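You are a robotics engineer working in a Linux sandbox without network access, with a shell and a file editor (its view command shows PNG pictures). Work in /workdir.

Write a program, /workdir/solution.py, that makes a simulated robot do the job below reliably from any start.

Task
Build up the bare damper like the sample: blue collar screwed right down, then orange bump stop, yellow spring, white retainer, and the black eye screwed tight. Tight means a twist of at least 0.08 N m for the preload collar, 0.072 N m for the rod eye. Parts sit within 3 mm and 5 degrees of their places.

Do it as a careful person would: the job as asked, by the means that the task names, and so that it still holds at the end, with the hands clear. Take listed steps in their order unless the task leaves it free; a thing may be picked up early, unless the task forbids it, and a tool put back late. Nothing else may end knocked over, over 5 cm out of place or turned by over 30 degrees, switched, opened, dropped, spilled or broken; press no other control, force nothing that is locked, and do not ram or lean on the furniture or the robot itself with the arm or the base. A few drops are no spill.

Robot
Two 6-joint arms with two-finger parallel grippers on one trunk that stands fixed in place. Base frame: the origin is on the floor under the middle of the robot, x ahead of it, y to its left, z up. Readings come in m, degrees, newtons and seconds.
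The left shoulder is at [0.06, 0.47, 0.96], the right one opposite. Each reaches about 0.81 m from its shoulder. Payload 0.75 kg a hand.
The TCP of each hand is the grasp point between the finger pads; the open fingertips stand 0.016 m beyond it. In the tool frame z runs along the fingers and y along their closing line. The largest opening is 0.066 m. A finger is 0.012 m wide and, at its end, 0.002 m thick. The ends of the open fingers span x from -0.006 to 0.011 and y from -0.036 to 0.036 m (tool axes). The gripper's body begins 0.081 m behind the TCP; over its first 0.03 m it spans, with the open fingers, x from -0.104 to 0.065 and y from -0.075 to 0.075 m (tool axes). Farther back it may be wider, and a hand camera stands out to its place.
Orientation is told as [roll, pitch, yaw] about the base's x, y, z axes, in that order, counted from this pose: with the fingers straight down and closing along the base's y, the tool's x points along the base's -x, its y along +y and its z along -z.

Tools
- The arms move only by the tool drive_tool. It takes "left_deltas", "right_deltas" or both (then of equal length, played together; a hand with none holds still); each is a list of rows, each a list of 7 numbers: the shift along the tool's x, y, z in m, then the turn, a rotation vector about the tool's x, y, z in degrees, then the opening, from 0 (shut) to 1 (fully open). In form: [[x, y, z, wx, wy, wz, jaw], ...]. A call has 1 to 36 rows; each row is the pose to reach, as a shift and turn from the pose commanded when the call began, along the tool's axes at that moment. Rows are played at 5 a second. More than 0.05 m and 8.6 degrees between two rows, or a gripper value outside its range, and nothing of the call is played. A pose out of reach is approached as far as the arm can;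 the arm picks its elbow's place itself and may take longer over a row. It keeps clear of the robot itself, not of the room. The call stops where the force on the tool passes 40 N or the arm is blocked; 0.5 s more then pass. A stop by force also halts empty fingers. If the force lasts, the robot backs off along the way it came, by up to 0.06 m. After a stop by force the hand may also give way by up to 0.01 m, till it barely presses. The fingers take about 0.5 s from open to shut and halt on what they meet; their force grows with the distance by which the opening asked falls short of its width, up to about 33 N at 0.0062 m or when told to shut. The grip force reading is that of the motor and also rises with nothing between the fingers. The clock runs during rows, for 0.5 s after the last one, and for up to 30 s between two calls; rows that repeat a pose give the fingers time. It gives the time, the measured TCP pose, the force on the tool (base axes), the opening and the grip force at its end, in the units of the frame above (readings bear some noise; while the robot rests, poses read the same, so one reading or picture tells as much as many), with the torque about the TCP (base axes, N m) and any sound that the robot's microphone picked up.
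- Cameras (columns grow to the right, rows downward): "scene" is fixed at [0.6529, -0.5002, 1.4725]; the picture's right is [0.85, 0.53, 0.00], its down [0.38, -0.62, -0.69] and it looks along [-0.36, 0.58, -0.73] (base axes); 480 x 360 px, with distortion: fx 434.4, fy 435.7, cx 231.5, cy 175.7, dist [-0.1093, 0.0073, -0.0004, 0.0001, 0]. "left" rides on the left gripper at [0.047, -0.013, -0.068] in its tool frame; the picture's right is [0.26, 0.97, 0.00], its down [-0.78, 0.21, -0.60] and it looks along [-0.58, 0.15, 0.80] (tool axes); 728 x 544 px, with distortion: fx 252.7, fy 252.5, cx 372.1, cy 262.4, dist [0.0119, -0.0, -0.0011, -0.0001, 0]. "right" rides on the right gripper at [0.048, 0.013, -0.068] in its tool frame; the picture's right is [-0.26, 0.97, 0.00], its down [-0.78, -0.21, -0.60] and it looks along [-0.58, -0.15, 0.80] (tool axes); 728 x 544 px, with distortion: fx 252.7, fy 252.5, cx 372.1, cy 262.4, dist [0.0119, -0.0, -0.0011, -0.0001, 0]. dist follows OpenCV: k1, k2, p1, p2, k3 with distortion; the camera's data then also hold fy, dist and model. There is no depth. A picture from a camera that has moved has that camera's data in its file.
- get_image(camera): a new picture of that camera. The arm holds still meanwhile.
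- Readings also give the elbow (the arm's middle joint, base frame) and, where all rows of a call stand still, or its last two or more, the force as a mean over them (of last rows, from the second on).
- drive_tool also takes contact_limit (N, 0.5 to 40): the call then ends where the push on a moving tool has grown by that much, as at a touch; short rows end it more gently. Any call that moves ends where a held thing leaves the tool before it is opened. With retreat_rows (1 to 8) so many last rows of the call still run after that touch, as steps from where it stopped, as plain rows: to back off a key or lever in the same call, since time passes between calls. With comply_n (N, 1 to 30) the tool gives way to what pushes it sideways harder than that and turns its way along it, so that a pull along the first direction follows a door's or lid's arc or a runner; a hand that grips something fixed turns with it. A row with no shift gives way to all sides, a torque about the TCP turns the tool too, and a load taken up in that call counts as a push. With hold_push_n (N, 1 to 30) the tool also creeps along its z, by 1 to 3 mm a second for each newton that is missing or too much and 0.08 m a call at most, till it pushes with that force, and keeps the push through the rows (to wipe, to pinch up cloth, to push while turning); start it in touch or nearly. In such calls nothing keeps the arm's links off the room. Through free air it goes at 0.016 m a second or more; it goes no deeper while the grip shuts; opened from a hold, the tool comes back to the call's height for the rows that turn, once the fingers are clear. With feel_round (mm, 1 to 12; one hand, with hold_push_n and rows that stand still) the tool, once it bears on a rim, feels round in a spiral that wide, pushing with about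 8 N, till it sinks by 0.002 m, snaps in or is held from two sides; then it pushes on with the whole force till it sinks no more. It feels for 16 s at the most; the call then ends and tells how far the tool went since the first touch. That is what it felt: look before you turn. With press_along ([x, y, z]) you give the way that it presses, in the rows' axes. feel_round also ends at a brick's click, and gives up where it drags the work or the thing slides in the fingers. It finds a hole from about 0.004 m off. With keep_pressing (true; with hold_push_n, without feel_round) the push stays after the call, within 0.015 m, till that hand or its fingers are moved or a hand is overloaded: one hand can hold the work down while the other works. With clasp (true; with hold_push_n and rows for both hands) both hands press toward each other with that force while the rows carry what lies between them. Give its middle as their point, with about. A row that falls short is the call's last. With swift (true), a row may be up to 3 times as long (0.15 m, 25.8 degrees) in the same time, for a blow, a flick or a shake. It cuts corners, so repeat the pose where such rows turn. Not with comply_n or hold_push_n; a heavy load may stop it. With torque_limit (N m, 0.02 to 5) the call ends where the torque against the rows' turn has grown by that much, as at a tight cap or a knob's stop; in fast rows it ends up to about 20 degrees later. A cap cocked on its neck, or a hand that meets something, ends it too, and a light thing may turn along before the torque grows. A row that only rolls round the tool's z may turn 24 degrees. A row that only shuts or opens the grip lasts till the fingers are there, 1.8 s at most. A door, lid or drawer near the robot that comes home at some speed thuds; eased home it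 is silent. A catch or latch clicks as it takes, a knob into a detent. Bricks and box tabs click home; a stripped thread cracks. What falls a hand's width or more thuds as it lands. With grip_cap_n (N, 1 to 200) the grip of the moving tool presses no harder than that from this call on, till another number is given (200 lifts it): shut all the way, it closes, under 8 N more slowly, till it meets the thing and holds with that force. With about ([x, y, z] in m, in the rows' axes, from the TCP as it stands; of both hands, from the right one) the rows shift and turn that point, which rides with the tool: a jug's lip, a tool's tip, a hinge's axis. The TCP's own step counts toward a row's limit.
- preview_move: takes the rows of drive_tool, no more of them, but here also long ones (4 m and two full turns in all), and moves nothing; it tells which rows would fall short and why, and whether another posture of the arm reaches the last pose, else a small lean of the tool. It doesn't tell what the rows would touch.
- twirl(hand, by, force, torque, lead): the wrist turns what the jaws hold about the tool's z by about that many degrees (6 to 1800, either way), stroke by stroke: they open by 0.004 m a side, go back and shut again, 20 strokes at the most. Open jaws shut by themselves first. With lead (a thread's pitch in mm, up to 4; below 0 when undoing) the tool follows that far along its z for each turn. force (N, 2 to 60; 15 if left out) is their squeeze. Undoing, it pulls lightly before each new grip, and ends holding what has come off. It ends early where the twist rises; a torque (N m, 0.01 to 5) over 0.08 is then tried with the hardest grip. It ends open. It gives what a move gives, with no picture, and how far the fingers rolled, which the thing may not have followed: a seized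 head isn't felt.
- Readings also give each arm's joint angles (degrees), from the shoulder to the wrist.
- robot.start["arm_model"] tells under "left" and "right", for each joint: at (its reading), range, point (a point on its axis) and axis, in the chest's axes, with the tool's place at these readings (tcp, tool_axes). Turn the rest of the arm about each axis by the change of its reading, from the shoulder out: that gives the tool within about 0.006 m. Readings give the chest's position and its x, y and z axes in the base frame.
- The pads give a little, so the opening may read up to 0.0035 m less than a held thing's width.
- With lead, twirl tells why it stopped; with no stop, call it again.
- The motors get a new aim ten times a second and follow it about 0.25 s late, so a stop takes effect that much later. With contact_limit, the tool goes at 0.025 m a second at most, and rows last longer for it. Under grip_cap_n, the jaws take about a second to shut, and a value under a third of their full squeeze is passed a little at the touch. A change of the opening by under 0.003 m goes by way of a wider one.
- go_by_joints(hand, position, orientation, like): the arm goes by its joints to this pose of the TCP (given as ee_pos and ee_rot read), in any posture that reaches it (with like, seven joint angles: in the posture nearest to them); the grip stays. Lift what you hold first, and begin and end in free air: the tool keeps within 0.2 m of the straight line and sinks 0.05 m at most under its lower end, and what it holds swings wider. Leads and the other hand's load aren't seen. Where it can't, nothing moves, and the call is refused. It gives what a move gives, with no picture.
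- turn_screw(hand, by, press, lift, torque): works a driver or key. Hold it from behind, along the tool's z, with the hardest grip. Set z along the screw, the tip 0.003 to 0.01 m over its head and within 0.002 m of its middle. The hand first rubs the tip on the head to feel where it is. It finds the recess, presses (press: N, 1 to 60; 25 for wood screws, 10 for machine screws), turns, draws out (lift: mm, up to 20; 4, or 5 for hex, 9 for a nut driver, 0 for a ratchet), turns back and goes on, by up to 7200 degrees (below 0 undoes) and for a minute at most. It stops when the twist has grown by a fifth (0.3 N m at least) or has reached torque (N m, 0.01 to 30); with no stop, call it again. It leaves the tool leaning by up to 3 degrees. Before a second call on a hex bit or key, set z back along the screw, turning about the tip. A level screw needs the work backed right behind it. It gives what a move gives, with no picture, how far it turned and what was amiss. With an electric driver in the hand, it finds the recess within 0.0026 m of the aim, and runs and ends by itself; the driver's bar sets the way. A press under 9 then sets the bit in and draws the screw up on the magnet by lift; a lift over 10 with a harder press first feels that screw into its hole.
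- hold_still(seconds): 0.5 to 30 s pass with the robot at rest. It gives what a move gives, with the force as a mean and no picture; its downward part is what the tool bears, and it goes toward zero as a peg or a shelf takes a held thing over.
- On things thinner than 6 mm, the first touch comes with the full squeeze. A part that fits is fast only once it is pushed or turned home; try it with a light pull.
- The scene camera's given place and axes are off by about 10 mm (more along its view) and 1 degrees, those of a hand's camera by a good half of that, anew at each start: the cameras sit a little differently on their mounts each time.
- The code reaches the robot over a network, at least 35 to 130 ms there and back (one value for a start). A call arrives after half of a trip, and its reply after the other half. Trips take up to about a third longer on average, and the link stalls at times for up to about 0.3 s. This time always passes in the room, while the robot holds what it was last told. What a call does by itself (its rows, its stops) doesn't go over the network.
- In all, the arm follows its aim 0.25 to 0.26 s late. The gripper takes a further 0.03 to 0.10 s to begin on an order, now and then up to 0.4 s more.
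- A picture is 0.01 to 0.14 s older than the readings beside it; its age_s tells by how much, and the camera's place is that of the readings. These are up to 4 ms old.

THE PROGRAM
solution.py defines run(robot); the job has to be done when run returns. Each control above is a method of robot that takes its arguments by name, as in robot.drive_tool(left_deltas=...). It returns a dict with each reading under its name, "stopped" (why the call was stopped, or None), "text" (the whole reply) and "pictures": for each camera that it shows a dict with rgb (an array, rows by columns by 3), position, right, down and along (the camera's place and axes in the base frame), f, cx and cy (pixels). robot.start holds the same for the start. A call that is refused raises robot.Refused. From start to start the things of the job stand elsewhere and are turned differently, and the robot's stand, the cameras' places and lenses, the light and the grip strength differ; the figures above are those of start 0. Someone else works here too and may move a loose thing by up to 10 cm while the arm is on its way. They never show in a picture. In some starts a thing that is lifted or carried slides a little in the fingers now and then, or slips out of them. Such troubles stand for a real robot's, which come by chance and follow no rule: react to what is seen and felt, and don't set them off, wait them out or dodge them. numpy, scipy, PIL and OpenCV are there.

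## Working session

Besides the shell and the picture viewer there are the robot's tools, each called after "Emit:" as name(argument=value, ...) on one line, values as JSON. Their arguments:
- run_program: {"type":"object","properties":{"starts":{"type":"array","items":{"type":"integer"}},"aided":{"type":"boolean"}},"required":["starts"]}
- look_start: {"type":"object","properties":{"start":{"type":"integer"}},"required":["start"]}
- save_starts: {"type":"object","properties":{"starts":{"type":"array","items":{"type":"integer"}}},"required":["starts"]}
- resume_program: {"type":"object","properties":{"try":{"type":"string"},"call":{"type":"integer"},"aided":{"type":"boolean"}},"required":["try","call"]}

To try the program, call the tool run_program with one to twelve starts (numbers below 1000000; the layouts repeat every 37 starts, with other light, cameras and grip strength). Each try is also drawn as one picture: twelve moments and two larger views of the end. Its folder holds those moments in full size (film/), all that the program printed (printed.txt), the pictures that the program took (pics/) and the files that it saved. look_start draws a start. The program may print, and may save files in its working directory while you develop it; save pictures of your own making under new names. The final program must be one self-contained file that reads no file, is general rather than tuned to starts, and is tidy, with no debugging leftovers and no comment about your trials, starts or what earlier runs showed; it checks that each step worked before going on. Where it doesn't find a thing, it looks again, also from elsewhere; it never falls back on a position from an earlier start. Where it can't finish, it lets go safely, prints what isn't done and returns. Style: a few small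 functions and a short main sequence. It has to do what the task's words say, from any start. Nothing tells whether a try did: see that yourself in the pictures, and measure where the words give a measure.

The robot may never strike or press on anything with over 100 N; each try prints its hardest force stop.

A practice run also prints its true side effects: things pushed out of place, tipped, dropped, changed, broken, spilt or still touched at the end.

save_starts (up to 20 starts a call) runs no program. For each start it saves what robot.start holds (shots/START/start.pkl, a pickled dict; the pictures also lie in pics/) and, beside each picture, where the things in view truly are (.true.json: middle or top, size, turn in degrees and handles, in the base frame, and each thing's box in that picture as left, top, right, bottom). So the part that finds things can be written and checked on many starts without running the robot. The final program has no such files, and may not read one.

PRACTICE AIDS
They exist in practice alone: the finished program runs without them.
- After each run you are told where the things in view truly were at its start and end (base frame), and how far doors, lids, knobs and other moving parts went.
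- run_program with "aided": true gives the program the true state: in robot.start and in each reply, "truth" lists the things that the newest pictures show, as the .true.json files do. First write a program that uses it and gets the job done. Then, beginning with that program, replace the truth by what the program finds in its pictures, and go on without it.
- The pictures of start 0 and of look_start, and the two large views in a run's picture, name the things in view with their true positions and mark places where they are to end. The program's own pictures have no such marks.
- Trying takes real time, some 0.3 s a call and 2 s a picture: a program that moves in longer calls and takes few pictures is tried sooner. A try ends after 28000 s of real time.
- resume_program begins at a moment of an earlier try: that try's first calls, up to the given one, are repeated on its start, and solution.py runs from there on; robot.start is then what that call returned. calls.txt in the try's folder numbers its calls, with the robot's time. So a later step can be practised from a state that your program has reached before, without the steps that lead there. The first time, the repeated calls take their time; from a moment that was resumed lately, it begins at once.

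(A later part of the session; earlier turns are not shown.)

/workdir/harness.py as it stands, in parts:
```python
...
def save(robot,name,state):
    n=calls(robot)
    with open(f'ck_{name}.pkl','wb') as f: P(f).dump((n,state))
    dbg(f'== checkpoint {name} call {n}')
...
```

Emit:
run_program(starts=[319,320,321,322,323,324,325,326], aided=false)

```text
start 319: the program ran to its end; ended at 861 s after 419 calls; force stops 0; side effects: none; picture: runs/047_start319/film.png
truly, at the start (base frame, m): bump stop middle [0.279, -0.078, 0.756], turned -144.0 degrees; coil spring middle [0.414, -0.019, 0.787], turned -20.0 degrees; spring retainer middle [0.416, -0.278, 0.754], turned 140.0 degrees; preload collar middle [0.465, -0.156, 0.754], turned -109.0 degrees; rod eye middle [0.31, -0.113, 0.765], turned -83.0 degrees; hub carrier middle [0.517, -0.011, 0.766], turned -120.0 degrees; hub carrier middle [0.518, 0.036, 0.766], turned -70.0 degrees; model shock absorber middle [0.517, -0.065, 0.757], turned -90.0 degrees; model shock absorber middle [0.517, -0.1, 0.757], turned -90.0 degrees; shock absorber rod middle [0.542, -0.065, 0.757], slid to -0.0 (shut 0.0, open 0.011); shock absorber rod middle [0.542, -0.1, 0.757], slid to -0.0 (shut 0.0, open 0.011); tester switch middle [0.59, -0.04, 0.78], slid to 0.0 (shut 0.0, open 0.01); tester knob middle [0.62, -0.045, 0.782], turned to 45.0 degrees (shut 0.0, open 135.0); drive shaft middle [0.578, 0.11, 0.753], turned -94.0 degrees; drive shaft middle [0.6, 0.11, 0.753], turned -84.0 degrees; servo tester middle [0.631, -0.045, 0.763], turned -90.0 degrees
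truly, at the end (base frame, m): bump stop middle [0.385, -0.19, 0.844], turned 155.0 degrees; coil spring middle [0.385, -0.19, 0.833], turned -35.0 degrees; spring retainer middle [0.385, -0.19, 0.869], turned -142.0 degrees; preload collar middle [0.385, -0.19, 0.791], turned 88.0 degrees; rod eye middle [0.385, -0.19, 0.889], turned -147.0 degrees; cooling head middle [0.36, -0.605, 0.764], turned -90.0 degrees; wide model wheel middle [0.53, -0.39, 0.776], turned -90.0 degrees; narrow model wheel middle [0.525, -0.285, 0.771], turned -40.0 degrees; cylinder liner middle [0.34, -0.675, 0.755], turned -90.0 degrees
truly, parts that move: shock absorber rod slides from 0 (shut) to 11 (open) mm: -0 at the start, -0 to -0 on the way, -0 at the end; tester switch slides from 0 (shut) to 10 (open) mm: 0 at the start, 0 to 0 on the way, 0 at the end; tester knob turns from 0 (shut) to 135 (open) degrees: 45 at the start, 45 to 45 on the way, 45 at the end; servo arm turns from -70 (shut) to 70 (open) degrees: 20 at the start, 20 to 20 on the way, 20 at the end
The damper is built up.

start 320: the program ran to its end; ended at 1324 s after 652 calls; force stops 0; side effects: none; picture: runs/047_start320/film.png
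truly, at the start (base frame, m): bump stop middle [0.353, 0.089, 0.756], turned 113.0 degrees; coil spring middle [0.483, 0.073, 0.787], turned 74.0 degrees; spring retainer middle [0.334, -0.091, 0.754], turned -169.0 degrees; preload collar middle [0.389, 0.026, 0.754], turned -133.0 degrees; rod eye middle [0.321, -0.223, 0.765], turned 22.0 degrees; wide model wheel middle [0.58, -0.24, 0.776], turned -90.0 degrees; narrow model wheel middle [0.575, -0.135, 0.771], turned -40.0 degrees; cooling head middle [0.41, -0.455, 0.764], turned -90.0 degrees; silencer middle [0.515, -0.428, 0.757], turned -90.0 degrees; wide model wheel middle [0.685, -0.24, 0.776], turned -65.0 degrees; narrow model wheel middle [0.68, -0.135, 0.771], turned -15.0 degrees; cylinder liner middle [0.39, -0.525, 0.755], turned -90.0 degrees; model shock absorber middle [0.567, 0.05, 0.757], turned -90.0 degrees; wheel nut middle [0.565, 0.185, 0.78], turned -70.0 degrees; shock absorber rod middle [0.592, 0.05, 0.757], slid to -0.0 (shut 0.0, open 0.011)
truly, at the end (base frame, m): bump stop middle [0.435, -0.04, 0.844], turned 127.0 degrees; coil spring middle [0.435, -0.04, 0.833], turned 50.0 degrees; spring retainer middle [0.435, -0.04, 0.869], turned 86.0 degrees; preload collar middle [0.435, -0.04, 0.791], turned -67.0 degrees; rod eye middle [0.435, -0.04, 0.889], turned 3.0 degrees; cooling head middle [0.41, -0.455, 0.764], turned -90.0 degrees; silencer middle [0.515, -0.428, 0.757], turned -90.0 degrees; wide model wheel middle [0.58, -0.24, 0.776], turned -90.0 degrees
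truly, parts that move: shock absorber rod slides from 0 (shut) to 11 (open) mm: -0 at the start, -0 to -0 on the way, -0 at the end; tester switch slides from 0 (shut) to 10 (open) mm: 0 at the start, 0 to 0 on the way, 0 at the end; tester knob turns from 0 (shut) to 135 (open) degrees: 45 at the start, 45 to 45 on the way, 45 at the end; servo arm turns from -70 (shut) to 70 (open) degrees: 20 at the start, 20 to 20 on the way, 20 at the end; top desk cabinet drawer slides from 0 (shut) to 315 (open) mm: 0 at the start, 0 to 0 on the way, 0 at the end
The yellow spring: it slipped out of the fingers.
The yellow spring: it slipped out of the fingers.
The yellow spring: it slid in the fingers.
The white retainer: it is not in the fingers.
The white retainer: it is not in the fingers.
The damper is built up.

start 321: the program ran to its end; ended at 941 s after 431 calls; force stops 0; side effects: none; picture: runs/047_start321/film.png
truly, at the start (base frame, m): bump stop middle [0.399, 0.018, 0.756], turned 0.0 degrees; coil spring middle [0.4, 0.089, 0.787], turned 121.0 degrees; spring retainer middle [0.419, -0.122, 0.754], turned 54.0 degrees; preload collar middle [0.512, 0.054, 0.754], turned -176.0 degrees; rod eye middle [0.344, 0.046, 0.765], turned 157.0 degrees; narrow model wheel middle [0.625, -0.135, 0.771], turned -40.0 degrees; wide model wheel middle [0.63, -0.24, 0.776], turned -90.0 degrees; cooling head middle [0.46, -0.455, 0.764], turned -90.0 degrees
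truly, at the end (base frame, m): bump stop middle [0.485, -0.04, 0.844], turned -20.0 degrees; coil spring middle [0.486, -0.04, 0.833], turned 120.0 degrees; spring retainer middle [0.485, -0.04, 0.869], turned 39.0 degrees; preload collar middle [0.485, -0.04, 0.791], turned 146.0 degrees; rod eye middle [0.485, -0.04, 0.889], turned 0.0 degrees; cooling head middle [0.46, -0.455, 0.764], turned -90.0 degrees; cylinder liner middle [0.44, -0.525, 0.755], turned -90.0 degrees; silencer middle [0.565, -0.428, 0.757], turned -90.0 degrees
truly, parts that move: shock absorber rod slides from 0 (shut) to 11 (open) mm: -0 at the start, -0 to -0 on the way, -0 at the end; tester switch slides from 0 (shut) to 10 (open) mm: 0 at the start, 0 to 0 on the way, 0 at the end; tester knob turns from 0 (shut) to 135 (open) degrees: 45 at the start, 45 to 45 on the way, 45 at the end; servo arm turns from -70 (shut) to 70 (open) degrees: 20 at the start, 20 to 20 on the way, 20 at the end; top desk cabinet drawer slides from 0 (shut) to 315 (open) mm: 0 at the start, 0 to 0 on the way, 0 at the end; second desk cabinet drawer slides from 0 (shut) to 315 (open) mm: 0 at the start, 0 to 0 on the way, 0 at the end
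The orange bump stop: it is not where it was.
The damper is built up.

start 322: the program ran to its end; ended at 763 s after 366 calls; force stops 0; side effects: none; picture: runs/047_start322/film.png
truly, at the start (base frame, m): bump stop middle [0.349, 0.142, 0.756], turned -134.0 degrees; coil spring middle [0.392, 0.102, 0.787], turned -80.0 degrees; spring retainer middle [0.447, -0.148, 0.754], turned -3.0 degrees; preload collar middle [0.489, 0.117, 0.754], turned 145.0 degrees; rod eye middle [0.345, -0.061, 0.765], turned -64.0 degrees; wheel nut middle [0.615, 0.14, 0.78], turned -120.0 degrees; hub carrier middle [0.618, 0.186, 0.766], turned -70.0 degrees; hub carrier middle [0.617, 0.139, 0.766], turned -120.0 degrees; narrow model wheel middle [0.625, -0.135, 0.771], turned -40.0 degrees; model shock absorber middle [0.617, 0.085, 0.757], turned -90.0 degrees; wide model wheel middle [0.63, -0.24, 0.776], turned -90.0 degrees; model shock absorber middle [0.617, 0.05, 0.757], turned -90.0 degrees; shock absorber rod middle [0.642, 0.085, 0.757], slid to -0.0 (shut 0.0, open 0.011); drive shaft middle [0.678, 0.26, 0.753], turned -94.0 degrees; shock absorber rod middle [0.642, 0.05, 0.757], slid to -0.0 (shut 0.0, open 0.011); tester switch middle [0.69, 0.11, 0.78], slid to 0.0 (shut 0.0, open 0.01)
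truly, at the end (base frame, m): bump stop middle [0.485, -0.04, 0.844], turned -82.0 degrees; coil spring middle [0.486, -0.039, 0.833], turned -92.0 degrees; spring retainer middle [0.485, -0.04, 0.869], turned 45.0 degrees; preload collar middle [0.485, -0.04, 0.791], turned 150.0 degrees; rod eye middle [0.485, -0.04, 0.889], turned 104.0 degrees; cooling head middle [0.46, -0.455, 0.764], turned -90.0 degrees; silencer middle [0.565, -0.428, 0.757], turned -90.0 degrees
truly, parts that move: shock absorber rod slides from 0 (shut) to 11 (open) mm: -0 at the start, -0 to -0 on the way, -0 at the end; tester switch slides from 0 (shut) to 10 (open) mm: 0 at the start, 0 to 0 on the way, 0 at the end; tester knob turns from 0 (shut) to 135 (open) degrees: 45 at the start, 45 to 45 on the way, 45 at the end; servo arm turns from -70 (shut) to 70 (open) degrees: 20 at the start, 20 to 20 on the way, 20 at the end; top desk cabinet drawer slides from 0 (shut) to 315 (open) mm: 0 at the start, 0 to 0 on the way, 0 at the end
The damper is built up.

start 323: the program ran to its end; ended at 811 s after 383 calls; force stops 0; side effects: none; picture: runs/047_start323/film.png
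truly, at the start (base frame, m): bump stop middle [0.307, 0.192, 0.756], turned 72.0 degrees; coil spring middle [0.414, 0.142, 0.787], turned -91.0 degrees; spring retainer middle [0.369, -0.143, 0.754], turned -96.0 degrees; preload collar middle [0.337, 0.096, 0.754], turned -67.0 degrees; rod eye middle [0.39, -0.06, 0.765], turned -79.0 degrees; narrow model wheel middle [0.575, -0.035, 0.771], turned -40.0 degrees; wide model wheel middle [0.58, -0.14, 0.776], turned -90.0 degrees; cooling head middle [0.41, -0.355, 0.764], turned -90.0 degrees; silencer middle [0.515, -0.328, 0.757], turned -90.0 degrees; model shock absorber middle [0.567, 0.15, 0.757], turned -90.0 degrees; narrow model wheel middle [0.68, -0.035, 0.771], turned -15.0 degrees; wide model wheel middle [0.685, -0.14, 0.776], turned -65.0 degrees; cylinder liner middle [0.39, -0.425, 0.755], turned -90.0 degrees; wheel nut middle [0.565, 0.24, 0.78], turned -120.0 degrees; shock absorber rod middle [0.592, 0.15, 0.757], slid to -0.0 (shut 0.0, open 0.011); wheel nut middle [0.565, 0.285, 0.78], turned -70.0 degrees
truly, at the end (base frame, m): bump stop middle [0.435, 0.06, 0.844], turned 160.0 degrees; coil spring middle [0.436, 0.06, 0.833], turned -102.0 degrees; spring retainer middle [0.435, 0.06, 0.869], turned -72.0 degrees; preload collar middle [0.435, 0.06, 0.791], turned -95.0 degrees; rod eye middle [0.435, 0.06, 0.889], turned -179.0 degrees; cooling head middle [0.41, -0.355, 0.764], turned -90.0 degrees; cylinder liner middle [0.39, -0.425, 0.755], turned -90.0 degrees; silencer middle [0.515, -0.328, 0.757], turned -90.0 degrees; wheel nut middle [0.565, 0.24, 0.78], turned -120.0 degrees; hub carrier middle [0.568, 0.286, 0.766], turned -70.0 degrees; hub carrier middle [0.567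, 0.239, 0.766], turned -120.0 degrees
truly, parts that move: shock absorber rod slides from 0 (shut) to 11 (open) mm: -0 at the start, -0 to -0 on the way, -0 at the end; tester switch slides from 0 (shut) to 10 (open) mm: 0 at the start, 0 to 0 on the way, 0 at the end; servo arm turns from -70 (shut) to 70 (open) degrees: 20 at the start, 20 to 20 on the way, 20 at the end; tester knob turns from 0 (shut) to 135 (open) degrees: 45 at the start, 45 to 45 on the way, 45 at the end; top desk cabinet drawer slides from 0 (shut) to 315 (open) mm: 0 at the start, 0 to 0 on the way, 0 at the end
The damper is built up.

start 324: the program ran to its end; ended at 755 s after 367 calls; force stops 0; side effects: none; picture: runs/047_start324/film.png
truly, at the start (base frame, m): bump stop middle [0.388, 0.195, 0.756], turned -114.0 degrees; coil spring middle [0.429, 0.296, 0.787], turned 160.0 degrees; spring retainer middle [0.407, -0.031, 0.754], turned 40.0 degrees; preload collar middle [0.355, 0.072, 0.754], turned 50.0 degrees; rod eye middle [0.321, -0.067, 0.765], turned 27.0 degrees; wheel nut middle [0.565, 0.24, 0.78], turned -120.0 degrees; wheel nut middle [0.565, 0.285, 0.78], turned -70.0 degrees; hub carrier middle [0.568, 0.238, 0.766], turned -120.0 degrees; model shock absorber middle [0.567, 0.185, 0.757], turned -90.0 degrees; model shock absorber middle [0.567, 0.15, 0.757], turned -90.0 degrees; hub carrier middle [0.568, 0.286, 0.766], turned -70.0 degrees; shock absorber rod middle [0.592, 0.185, 0.757], slid to -0.0 (shut 0.0, open 0.011); shock absorber rod middle [0.592, 0.15, 0.757], slid to -0.0 (shut 0.0, open 0.011); tester switch middle [0.64, 0.21, 0.78], slid to 0.0 (shut 0.0, open 0.01); tester knob middle [0.67, 0.205,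 0.782], turned to 45.0 degrees (shut 0.0, open 135.0); drive shaft middle [0.628, 0.36, 0.753], turned -94.0 degrees
truly, at the end (base frame, m): bump stop middle [0.435, 0.06, 0.844], turned -164.0 degrees; coil spring middle [0.435, 0.06, 0.833], turned 162.0 degrees; spring retainer middle [0.435, 0.06, 0.869], turned -20.0 degrees; preload collar middle [0.435, 0.06, 0.791], turned 42.0 degrees; rod eye middle [0.435, 0.06, 0.889], turned -31.0 degrees; cooling head middle [0.41, -0.355, 0.764], turned -90.0 degrees; cylinder liner middle [0.39, -0.425, 0.755], turned -90.0 degrees; silencer middle [0.515, -0.328, 0.757], turned -90.0 degrees; wheel nut middle [0.565, 0.24, 0.78], turned -120.0 degrees
truly, parts that move: shock absorber rod slides from 0 (shut) to 11 (open) mm: -0 at the start, -0 to -0 on the way, -0 at the end; tester switch slides from 0 (shut) to 10 (open) mm: 0 at the start, 0 to 0 on the way, 0 at the end; tester knob turns from 0 (shut) to 135 (open) degrees: 45 at the start, 45 to 45 on the way, 45 at the end; servo arm turns from -70 (shut) to 70 (open) degrees: 20 at the start, 20 to 20 on the way, 20 at the end; top desk cabinet drawer slides from 0 (shut) to 315 (open) mm: 0 at the start, 0 to 0 on the way, 0 at the end
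The damper is built up.

start 325: the program ran to its end; ended at 748 s after 350 calls; force stops 0; side effects: none; picture: runs/047_start325/film.png
truly, at the start (base frame, m): bump stop middle [0.366, -0.015, 0.756], turned -64.0 degrees; coil spring middle [0.501, 0.075, 0.787], turned -65.0 degrees; spring retainer middle [0.562, -0.16, 0.754], turned -142.0 degrees; preload collar middle [0.397, 0.121, 0.754], turned 164.0 degrees; rod eye middle [0.505, -0.205, 0.765], turned -178.0 degrees; wheel nut middle [0.442, 0.216, 0.78], turned -75.0 degrees; wheel nut middle [0.41, 0.247, 0.78], turned -25.0 degrees; hub carrier middle [0.445, 0.216, 0.766], turned -75.0 degrees; model shock absorber middle [0.482, 0.178, 0.757], turned -45.0 degrees; hub carrier middle [0.411, 0.25, 0.766], turned -25.0 degrees; model shock absorber middle [0.507, 0.153, 0.757], turned -45.0 degrees; shock absorber rod middle [0.5, 0.196, 0.757], slid to -0.0 (shut 0.0, open 0.011); shock absorber rod middle [0.525, 0.171, 0.757], slid to -0.0 (shut 0.0, open 0.011); tester switch middle [0.516, 0.247, 0.78], slid to 0.0 (shut 0.0, open 0.01); tester knob middle [0.541, 0.265, 0.782], turned to 45.0 degrees (shut 0.0, open 135.0); drive shaft middle [0.402, 0.345, 0.753], turned -49.0 degrees
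truly, at the end (base frame, m): bump stop middle [0.477, -0.004, 0.844], turned -22.0 degrees; coil spring middle [0.478, -0.003, 0.833], turned -78.0 degrees; spring retainer middle [0.477, -0.003, 0.869], turned -163.0 degrees; preload collar middle [0.477, -0.004, 0.791], turned 153.0 degrees; rod eye middle [0.477, -0.004, 0.889], turned 99.0 degrees; hub carrier middle [0.411, 0.25, 0.766], turned -25.0 degrees; hub carrier middle [0.445, 0.216, 0.766], turned -75.0 degrees; tester switch middle [0.516, 0.247, 0.78], slid to 0.0 (shut 0.0, open 0.01); model shock absorber middle [0.482, 0.178, 0.757], turned -45.0 degrees; shock absorber rod middle [0.5, 0.196, 0.757], slid to -0.0 (shut 0.0, open 0.011); servo tester middle [0.549, 0.273, 0.763], turned -45.0 degrees
truly, parts that move: shock absorber rod slides from 0 (shut) to 11 (open) mm: -0 at the start, -0 to -0 on the way, -0 at the end; tester switch slides from 0 (shut) to 10 (open) mm: 0 at the start, 0 to 0 on the way, 0 at the end; tester knob turns from 0 (shut) to 135 (open) degrees: 45 at the start, 45 to 45 on the way, 45 at the end; servo arm turns from -70 (shut) to 70 (open) degrees: 20 at the start, 20 to 20 on the way, 20 at the end
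The damper is built up.

start 326: the program ran to its end; ended at 828 s after 401 calls; force stops 0; side effects: none; picture: runs/047_start326/film.png
truly, at the start (base frame, m): bump stop middle [0.324, 0.05, 0.756], turned 104.0 degrees; coil spring middle [0.373, 0.101, 0.787], turned -130.0 degrees; spring retainer middle [0.359, -0.011, 0.754], turned 66.0 degrees; preload collar middle [0.463, 0.083, 0.754], turned 63.0 degrees; rod eye middle [0.393, -0.071, 0.765], turned -121.0 degrees; wheel nut middle [0.565, 0.235, 0.78], turned -70.0 degrees; wheel nut middle [0.565, 0.19, 0.78], turned -120.0 degrees; hub carrier middle [0.568, 0.236, 0.766], turned -70.0 degrees; hub carrier middle [0.567, 0.189, 0.766], turned -120.0 degrees; model shock absorber middle [0.567, 0.135, 0.757], turned -90.0 degrees; model shock absorber middle [0.567, 0.1, 0.757], turned -90.0 degrees; wide model wheel middle [0.58, -0.19, 0.776], turned -90.0 degrees; narrow model wheel middle [0.575, -0.085, 0.771], turned -40.0 degrees; shock absorber rod middle [0.592, 0.135, 0.757], slid to -0.0 (shut 0.0, open 0.011); shock absorber rod middle [0.592, 0.1, 0.757], slid to -0.0 (shut 0.0, open 0.011); tester switch middle [0.64, 0.16, 0.78], slid to 0.0 (shut 0.0, open 0.01)
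truly, at the end (base frame, m): bump stop middle [0.435, 0.01, 0.844], turned 125.0 degrees; coil spring middle [0.436, 0.01, 0.833], turned -153.0 degrees; spring retainer middle [0.435, 0.01, 0.869], turned 51.0 degrees; preload collar middle [0.435, 0.01, 0.791], turned -41.0 degrees; rod eye middle [0.435, 0.01, 0.889], turned 165.0 degrees; cooling head middle [0.41, -0.405, 0.764], turned -90.0 degrees; cylinder liner middle [0.39, -0.475, 0.755], turned -90.0 degrees; silencer middle [0.515, -0.378, 0.757], turned -90.0 degrees
truly, parts that move: shock absorber rod slides from 0 (shut) to 11 (open) mm: -0 at the start, -0 to -0 on the way, -0 at the end; tester switch slides from 0 (shut) to 10 (open) mm: 0 at the start, 0 to 0 on the way, 0 at the end; servo arm turns from -70 (shut) to 70 (open) degrees: 20 at the start, 20 to 20 on the way, 20 at the end; tester knob turns from 0 (shut) to 135 (open) degrees: 45 at the start, 45 to 45 on the way, 45 at the end
The damper is built up.
```

View /workdir/runs/047_start320/film.png

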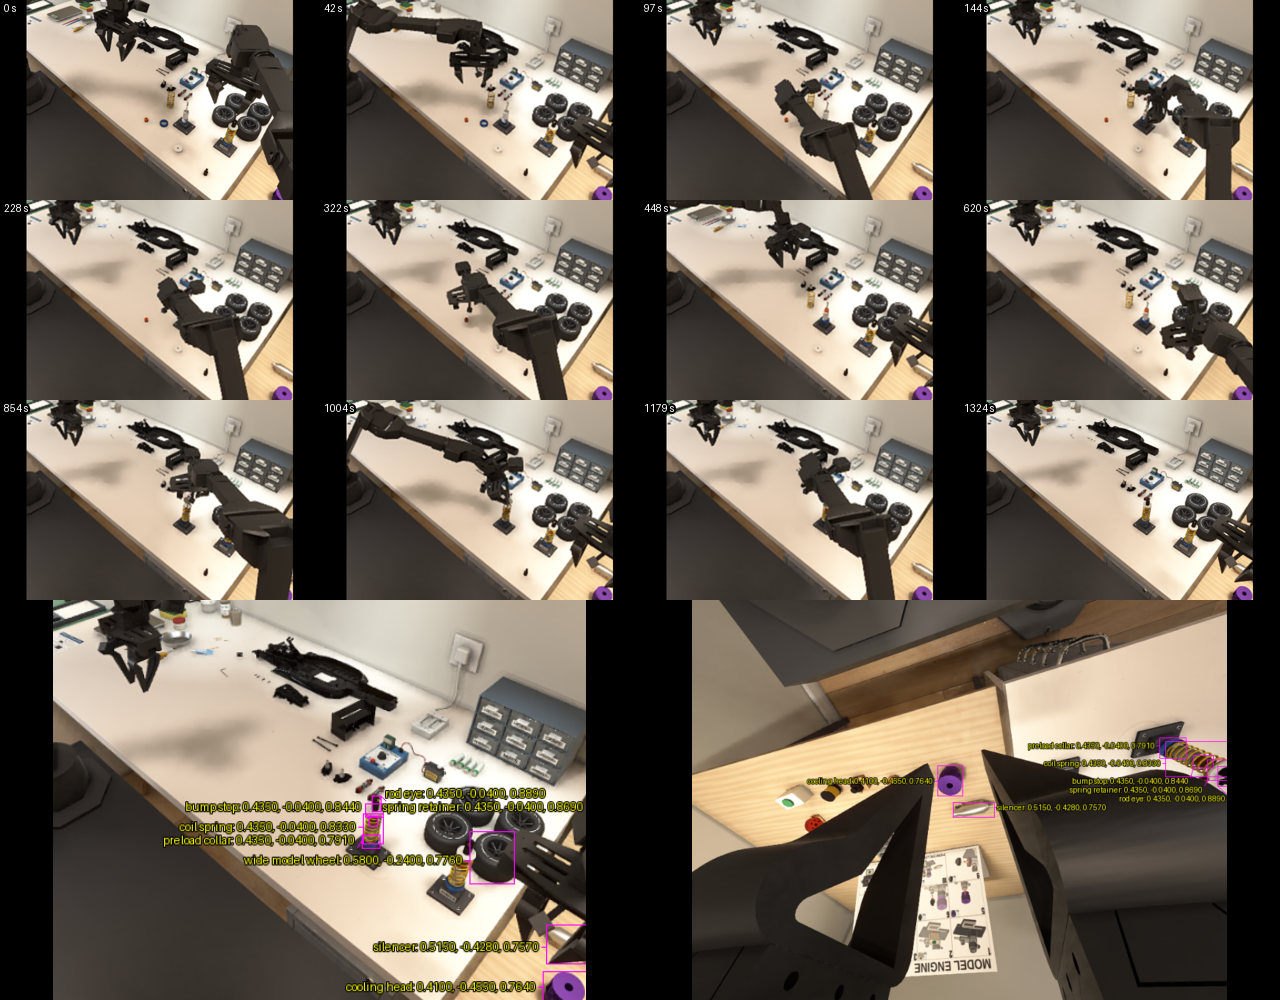

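```bash
cd /workdir && ls runs/047_start320 && ls runs/047_start320/pics | wc -l && head -c 1500 runs/047_start320/calls.txt && echo ... && grep -niE "thud|sound|left the tool|leaves|slip|fell|crack" runs/047_start320/calls.txt | cut -c1-260 | head -30; echo; echo "sounds/loss in all 24 tries:"; for d in runs/045_* runs/046_* runs/047_*; do echo "$d $(grep -ciE 'thud|crack' $d/calls.txt)"; done; grep -nE "slipped out|not in the fingers|slid in the" solution.py
```

```text
calls.txt
film
film.png
pics
printed.txt
solution.py
306
1 2.6 s drive_tool
2 5.0 s drive_tool
3 5.0 s get_image
4 7.4 s drive_tool
5 7.4 s get_image
6 10.4 s drive_tool
7 10.5 s get_image
8 16.3 s drive_tool
9 16.3 s get_image
10 18.7 s drive_tool
11 18.7 s get_image
12 22.9 s drive_tool
13 23.0 s get_image
14 26.0 s drive_tool
15 26.0 s get_image
16 30.8 s drive_tool
17 30.9 s get_image
18 34.1 s drive_tool
19 36.9 s drive_tool
20 37.0 s get_image
21 39.3 s drive_tool
22 39.4 s get_image
23 42.4 s drive_tool
24 42.4 s get_image
25 48.2 s drive_tool
26 48.2 s get_image
27 50.6 s drive_tool
28 50.7 s get_image
29 54.9 s drive_tool
30 54.9 s get_image
31 57.9 s drive_tool
32 57.9 s get_image
33 62.8 s drive_tool
34 62.8 s get_image
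35 86.2 s drive_tool
36 87.0 s drive_tool
37 92.2 s drive_tool
38 94.3 s drive_tool
39 94.4 s get_image
40 97.3 s drive_tool
41 97.3 s get_image
42 99.2 s drive_tool
43 99.2 s get_image
44 100.5 s drive_tool
45 101.7 s drive_tool
46 102.8 s drive_tool
47 104.0 s drive_tool
48 106.3 s drive_tool
49 106.4 s get_image
50 108.7 s drive_tool
51 111.9 s drive_tool
52 113.2 s drive_tool
53 113.3 s get_image
54 118.5 s drive_tool
55 118.6 s get_image
56 119.9 s drive_tool
57 121.0 s drive_tool
58 122.2 s drive_tool
59 123.3 s drive_tool
60 124.5 s drive_tool
61 125.6 s drive_tool
62 127.0 s drive_tool
63 131.3 s drive_tool
64 135.7 s drive_tool
65 137.7 s drive_tool
66 142.5 s drive_tool
67 143.6 s drive_tool
68 144.8 s drive_tool
69 145.9 s drive_tool
70 147.1 s drive_tool
71 148.7 s drive_tool
72 154.3 s drive_...

sounds/loss in all 24 tries:
runs/045_start303 0
runs/045_start304 0
runs/045_start305 0
runs/045_start306 0
runs/045_start307 0
runs/045_start308 0
runs/045_start309 0
runs/045_start310 0
runs/046_start311 0
runs/046_start312 0
runs/046_start313 0
runs/046_start314 0
runs/046_start315 0
runs/046_start316 0
runs/046_start317 0
runs/046_start318 0
runs/047_start319 0
runs/047_start320 0
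runs/047_start321 0
runs/047_start322 0
runs/047_start323 0
runs/047_start324 0
runs/047_start325 0
runs/047_start326 0
196:                raise Failed("it slipped out of the fingers")
946:            raise Failed("it is not in the fingers")
1298:                raise Failed("it slid in the fingers")
```

```bash
cd /workdir && ls runs/047_start320/pics | grep png | tr '\n' ' '; echo; cat runs/047_start320/pics/$(ls runs/047_start320/pics | grep json | sed -n 60p); echo; sed -n 180,200p solution.py; echo ...; sed -n 925,960p solution.py; echo ...; sed -n 1270,1384p solution.py
```

```text
000_left.png 000_right.png 000_scene.png 003_right.png 006_right.png 008_right.png 011_right.png 013_right.png 016_right.png 018_right.png 021_right.png 025_left.png 027_left.png 030_left.png 033_left.png 035_left.png 038_left.png 040_left.png 043_left.png 050_right.png 053_right.png 055_right.png 062_right.png 067_right.png 070_right.png 153_right.png 159_right.png 161_right.png 163_right.png 171_right.png 177_right.png 190_right.png 197_left.png 199_left.png 201_left.png 206_left.png 213_right.png 215_right.png 217_right.png 219_right.png 221_right.png 223_right.png 225_right.png 228_right.png 231_left.png 233_left.png 235_left.png 237_left.png 239_left.png 242_left.png 244_left.png 246_left.png 250_left.png 252_left.png 255_left.png 265_left.png 271_right.png 274_right.png 276_right.png 278_right.png 280_right.png 282_right.png 284_right.png 286_right.png 290_left.png 292_left.png 294_left.png 296_left.png 298_left.png 300_left.png 302_left.png 305_left.png 309_left.png 311_left.png 313_left.png 318_left.png 326_right.png 328_right.png 330_right.png 332_right.png 334_right.png 336_right.png 338_right.png 341_right.png 344_left.png 346_left.png 348_left.png 350_left.png 352_left.png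 354_left.png 356_left.png 358_left.png 363_left.png 365_left.png 368_left.png 372_left.png 376_left.png 378_left.png 382_left.png 388_left.png 394_right.png 396_right.png 398_right.png 402_right.png 408_right.png 430_right.png 441_right.png 443_right.png 445_right.png 447_right.png 449_right.png 451_right.png 453_right.png 455_right.png 459_left.png 461_left.png 463_left.png 465_left.png 467_left.png 469_left.png 471_left.png 473_left.png 480_right.png 486_right.png 488_right.png 490_right.png 492_right.png 494_right.png 496_right.png 498_right.png 500_right.png 503_left.png 506_left.png 508_left.png 510_left.png 512_left.png 514_left.png 516_left.png 518_left.png 523_left.png 525_left.png 527_left.png 532_left.png 537_left.png 552_left.png 571_left.png 577_right.png 579_right.png 581_right.png 585_right.png 590_right.png 668_right.png 674_right.png 
{"position": [0.3302, -0.0271, 1.0453], "right": [-0.8109, 0.584, 0.0381], "down": [0.4529, 0.5848, 0.673], "along": [0.3708, 0.563, -0.7386], "f": 252.7, "cx": 372.1, "cy": 262.4, "fy": 252.5, "dist": [0.0119, -0.0, -0.0011, -0.0001, 0], "model": "radial", "age_s": 0.04}

    def play(self, aims, jaw=None, free=True, **options):
        """Plays joint aims as the rows of one call; `free` tells that the hand touches nothing."""
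        self.jaw = self.jaw if jaw is None else float(np.clip(jaw, 0, OPENING))
        steps = inv(self.fk(self.aim)) @ self.fk(np.array(aims))
        turns = Rotation.from_matrix(steps[:, :3, :3]).as_rotvec(degrees=True)
        rows = np.c_[steps[:, :3, 3], turns, np.full(len(aims), self.jaw / OPENING)]
        before = self.q
        try:
            self.read(self.robot.drive_tool(**{self.name + "_deltas": rows.tolist()}, **options))
        except self.robot.Refused as refusal:
            raise Failed(f"a move was refused ({refusal})") from refusal
        self.aim = aims[-1].copy()
        if self.reply["stopped"]:
            self.aim = self.q.copy()
            if "left the tool" in self.reply["stopped"]:
                raise Failed("it slipped out of the fingers")
            if "torque_limit" not in options:
                raise Failed("the hand met something")
        elif "out of reach" in self.reply["text"]:
            self.aim = self.aim_for(self.q)
...
    def place(self):
        return self.arm.tool @ self.seat

    @property
    def height(self):
        return self.place[2, 3] - self.foot[2]

    @property
    def risen(self):
        """How much higher the part sits in the fingers than it was meant to."""
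        return (grasp(self.part, self.lean) @ self.seat)[2, 3]

    def at(self, height, yaw=None, aside=(0, 0)):
        """The tool's pose for the part on the damper's axis."""
        return spot(self.foot, self.yaw if yaw is None else yaw, height) @ pose((*aside, 0)) @ inv(self.seat)

    def holds(self):
        return self.arm.jaw == 0 and abs(self.arm.width - self.part.width) < 0.003

    def feel(self):
        if not self.holds():
            raise Failed("it is not in the fingers")

    def look(self):
        """Follows any slide of the part in the fingers."""
        self.feel()
        view = View(self.arm)
        rise = slide(self.part, view, inv(self.seat) @ view.mount)
        self.seat = self.seat @ pose(rise * (abs(rise) > 0.002) * UP)
        self.seat[1, 3] = 0
        self.seat[:3, 3] = fit_part(self.part, [(view, view.mount)], self.seat, IN_HAND, 0.0015, held=True)[:3, 3]
        return view

    def sight(self, view):
        """Finds the damper's axis at the part's height anew; gives the damper's pose."""
        height = self.place[2, 3] - TABLE
...
            if rise:
                arm.move(target, pace=0.008, rest=2, jaw=2 * part.radius + 0.018)
            arm.settle(target[:3, 3], within=(0.002, 0.004) if rise else (0.0008, 0.001))
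        if norm(gap(target, arm.tool)[:3]) > 0.008:
            raise Failed("the hand does not get there")
        arm.grip(0)
        held.seat = inv(arm.tool) @ spot(place[:3, 3], yaw)
        held.seat[1, 3] = 0
        held.feel()
        return spot(place[:3, 3], yaw)

    def put_down(self, held, place):
        arm, hold = held.arm, inv(held.seat)
        if norm(held.place[:2, 3] - place[:2, 3]) > 0.015:
            self.travel(arm, arm.drawn_in(pose(0.03 * UP) @ place @ hold), below=hold[2, 3])
        arm.move(pose(0.008 * UP) @ place @ hold, pace=0.008, rest=3)
        arm.move(pose(-0.001 * UP) @ place @ hold, pace=0.003, rest=3, free=False)
        held.let_go()

    def bring(self, held, yaw, deliver):
        """Picks a part up and delivers it; if that fails while it is still held, it is put back."""
        self.misses.append((held.arm, self.places[held.part], yaw))
        place = self.pick(held, yaw)
        self.misses.clear()
        try:
            held.arm.move(held.arm.drawn_in(pose(0.03 * UP) @ held.arm.tool), pace=0.008, rest=3)
            held.look()
            if held.risen < -0.75 * held.part.hold:
                raise Failed("it slid in the fingers")
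            deliver()
        except Failed:
            if held.holds():
                self.put_down(held, place)
            raise

    def thread_on(self, held):
        """Carries a part to the damper and slips it over the rod."""
        self.travel(held.arm, held.at(ROD[2] + 0.02), below=inv(held.seat)[2, 3])
        self.brought = held.part
        if held.part in (COLLAR, SPRING):
            held.sight(held.look())
        held.slip_over({COLLAR: BODY[2], SPRING: STOP.seat + STOP.height}.get(held.part, ROD[2]))

    def come_to(self, held):
        """Brings the open hand round a part that lies on the damper."""
        self.use(held.arm)
        self.travel(held.arm, held.at(ROD[2] + 0.02), jaw=2 * held.part.radius + 0.02)
        held.arm.move(held.at(held.part.seat + 0.008), pace=0.008, rest=3)

    def tighten_eye(self):
        """Finishes the eye by its flat head, which carries more twist than its shank, with the hands in turn."""
        holds, posts = [], self.posts(damper=False)
        for arm in self.arms:
            yaws, lean = max(((mount_yaws(arm, HEAD, self.foot, lean, posts), lean) for lean in LEANS[:3]),
                             key=lambda way: len(way[0]))
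            holds += [Hold(self.calibration, arm, HEAD, lean, yaws)] if len(yaws) > 12 else []
        for held in 2 * sorted(holds, key=lambda held: -len(held.yaws)):
            self.come_to(held)
            held.sight(View(held.arm))
            tight = held.sweep()
            self.withdraw(held.arm)
            if tight:
                return
        raise Failed("it does not get tight")

    def mount(self, part):
        """Puts a part, from the table or from where it lies on the damper, on its seat."""
        if part in self.places:
            self.set_out(part)
        elif part is not self.brought:
            raise Failed("it was not found")
        _, held, yaw = self.plan(part, self.places.get(part))
        if held is None:
            raise Failed("no hand can bring it to the damper")
        if part in self.places:
            self.bring(held, yaw, lambda: self.thread_on(held))
            held.work_home(ROD[2])
        else:
            self.come_to(held)
            height = held.seen_height()
            held.regrip(height)
            held.work_home(height)
        self.withdraw(held.arm)
        self.places.pop(part, None)
        if part is EYE:
            self.tighten_eye()
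        self.mounted.append(part)
        self.calibration.covers[0].append((part.radius, part.seat, part.seat + part.height))

    def install(self, part):
        """Mounts one part; after a mishap it looks round and starts again."""
        for _ in range(ATTEMPTS):
            try:
                return self.mount(part)
            except Failed as trouble:
                print(f"The {part.name}: {trouble}.")
                for arm in self.arms:
                    self.withdraw(arm)
                self.take_stock(self.look_round())
        raise Failed(f"the {part.name} could not be put on")


def run(robot):
    bench = Bench(robot)
    try:
        bench.survey()
        for part in PARTS:
            bench.install(part)
        print("The damper is built up.")
    except (Failed, robot.Refused) as trouble:
        print(f"Stopped: {trouble}. Not done: {', '.join(part.name for part in PARTS[len(bench.mounted):])}.")
    for arm in bench.arms:
        with suppress(Failed, robot.Refused):
            bench.withdraw(arm)
            bench.park(arm)
```

```bash
cd /workdir && grep get_image runs/047_start320/calls.txt | awk '{printf "%s@%s ", $1,$2}'
```

```text
3@5.0 5@7.4 7@10.5 9@16.3 11@18.7 13@23.0 15@26.0 17@30.9 20@37.0 22@39.4 24@42.4 26@48.2 28@50.7 30@54.9 32@57.9 34@62.8 39@94.4 41@97.3 43@99.2 49@106.4 53@113.3 55@118.6 124@308.9 129@321.9 131@325.0 133@327.2 141@336.6 146@344.2 158@360.3 164@377.7 166@379.8 168@382.0 173@388.1 179@399.5 181@401.9 183@405.0 185@410.8 187@413.2 189@417.2 191@420.3 193@425.1 196@430.7 198@433.1 200@436.1 202@442.0 204@444.4 206@448.3 208@451.3 210@456.1 214@469.2 216@471.3 218@473.5 228@485.3 234@497.5 236@499.9 238@503.0 240@508.8 242@511.4 244@515.3 246@518.3 248@523.3 251@530.1 253@532.6 255@535.6 257@541.4 259@544.1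 261@547.9 263@550.9 265@556.0 269@569.0 271@571.1 273@573.3 278@579.3 285@593.8 287@596.2 289@599.2 291@605.1 293@607.5 295@611.7 297@614.7 299@619.8 302@625.9 304@628.3 306@631.3 308@637.2 310@639.6 312@643.4 314@646.4 316@651.5 320@663.4 322@665.7 325@668.8 329@674.4 333@680.2 335@684.8 339@691.6 344@696.6 350@713.3 352@716.2 354@718.3 358@723.2 363@730.8 385@768.5 395@782.0 397@784.4 399@787.5 401@793.3 403@795.7 405@799.6 407@802.6 409@807.5 412@813.1 414@815.5 416@818.5 418@824.4 420@826.8 422@830.6 424@833.6 426@838.5 432@856.6 438@864.9 440@867.3 442@870.3 444@876.2 446@878.8 448@882.6 450@885.6 452@890.7 455@897.5 457@899.9 459@902.9 461@908.8 463@911.4 465@915.2 467@918.3 469@923.1 473@959.1 475@962.3 477@964.4 482@970.6 487@977.9 502@996.7 520@1021.4 526@1037.0 528@1040.1 530@1042.0 534@1046.8 539@1055.5 613@1259.9 619@1270.5 
```

```bash
cd /workdir && python3 - <<'E'
from PIL import Image, ImageDraw
names="250_left 252_left 255_left 265_left 309_left 313_left 318_left 368_left 372_left 378_left 388_left 394_right 398_right 402_right 408_right 430_right 441_right 455_right 480_right 486_right 523_left 527_left 532_left 552_left".split()
W,H=400,300
im=Image.new('RGB',(W*4,H*6))
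for i,n in enumerate(names):
    p=Image.open(f'runs/047_start320/pics/{n}.png').convert('RGB').crop((132,90,612,450)).resize((W,H),Image.LANCZOS)
    d=ImageDraw.Draw(p); d.rectangle((0,0,70,14),fill='black'); d.text((2,2),n,fill='yellow')
    im.paste(p,(i%4*W,i//4*H))
im.crop((0,0,W*4,H*3)).save('/tmp/s320_a.png'); im.crop((0,H*3,W*4,H*6)).save('/tmp/s320_b.png')
E
```

```text
(no output)
```

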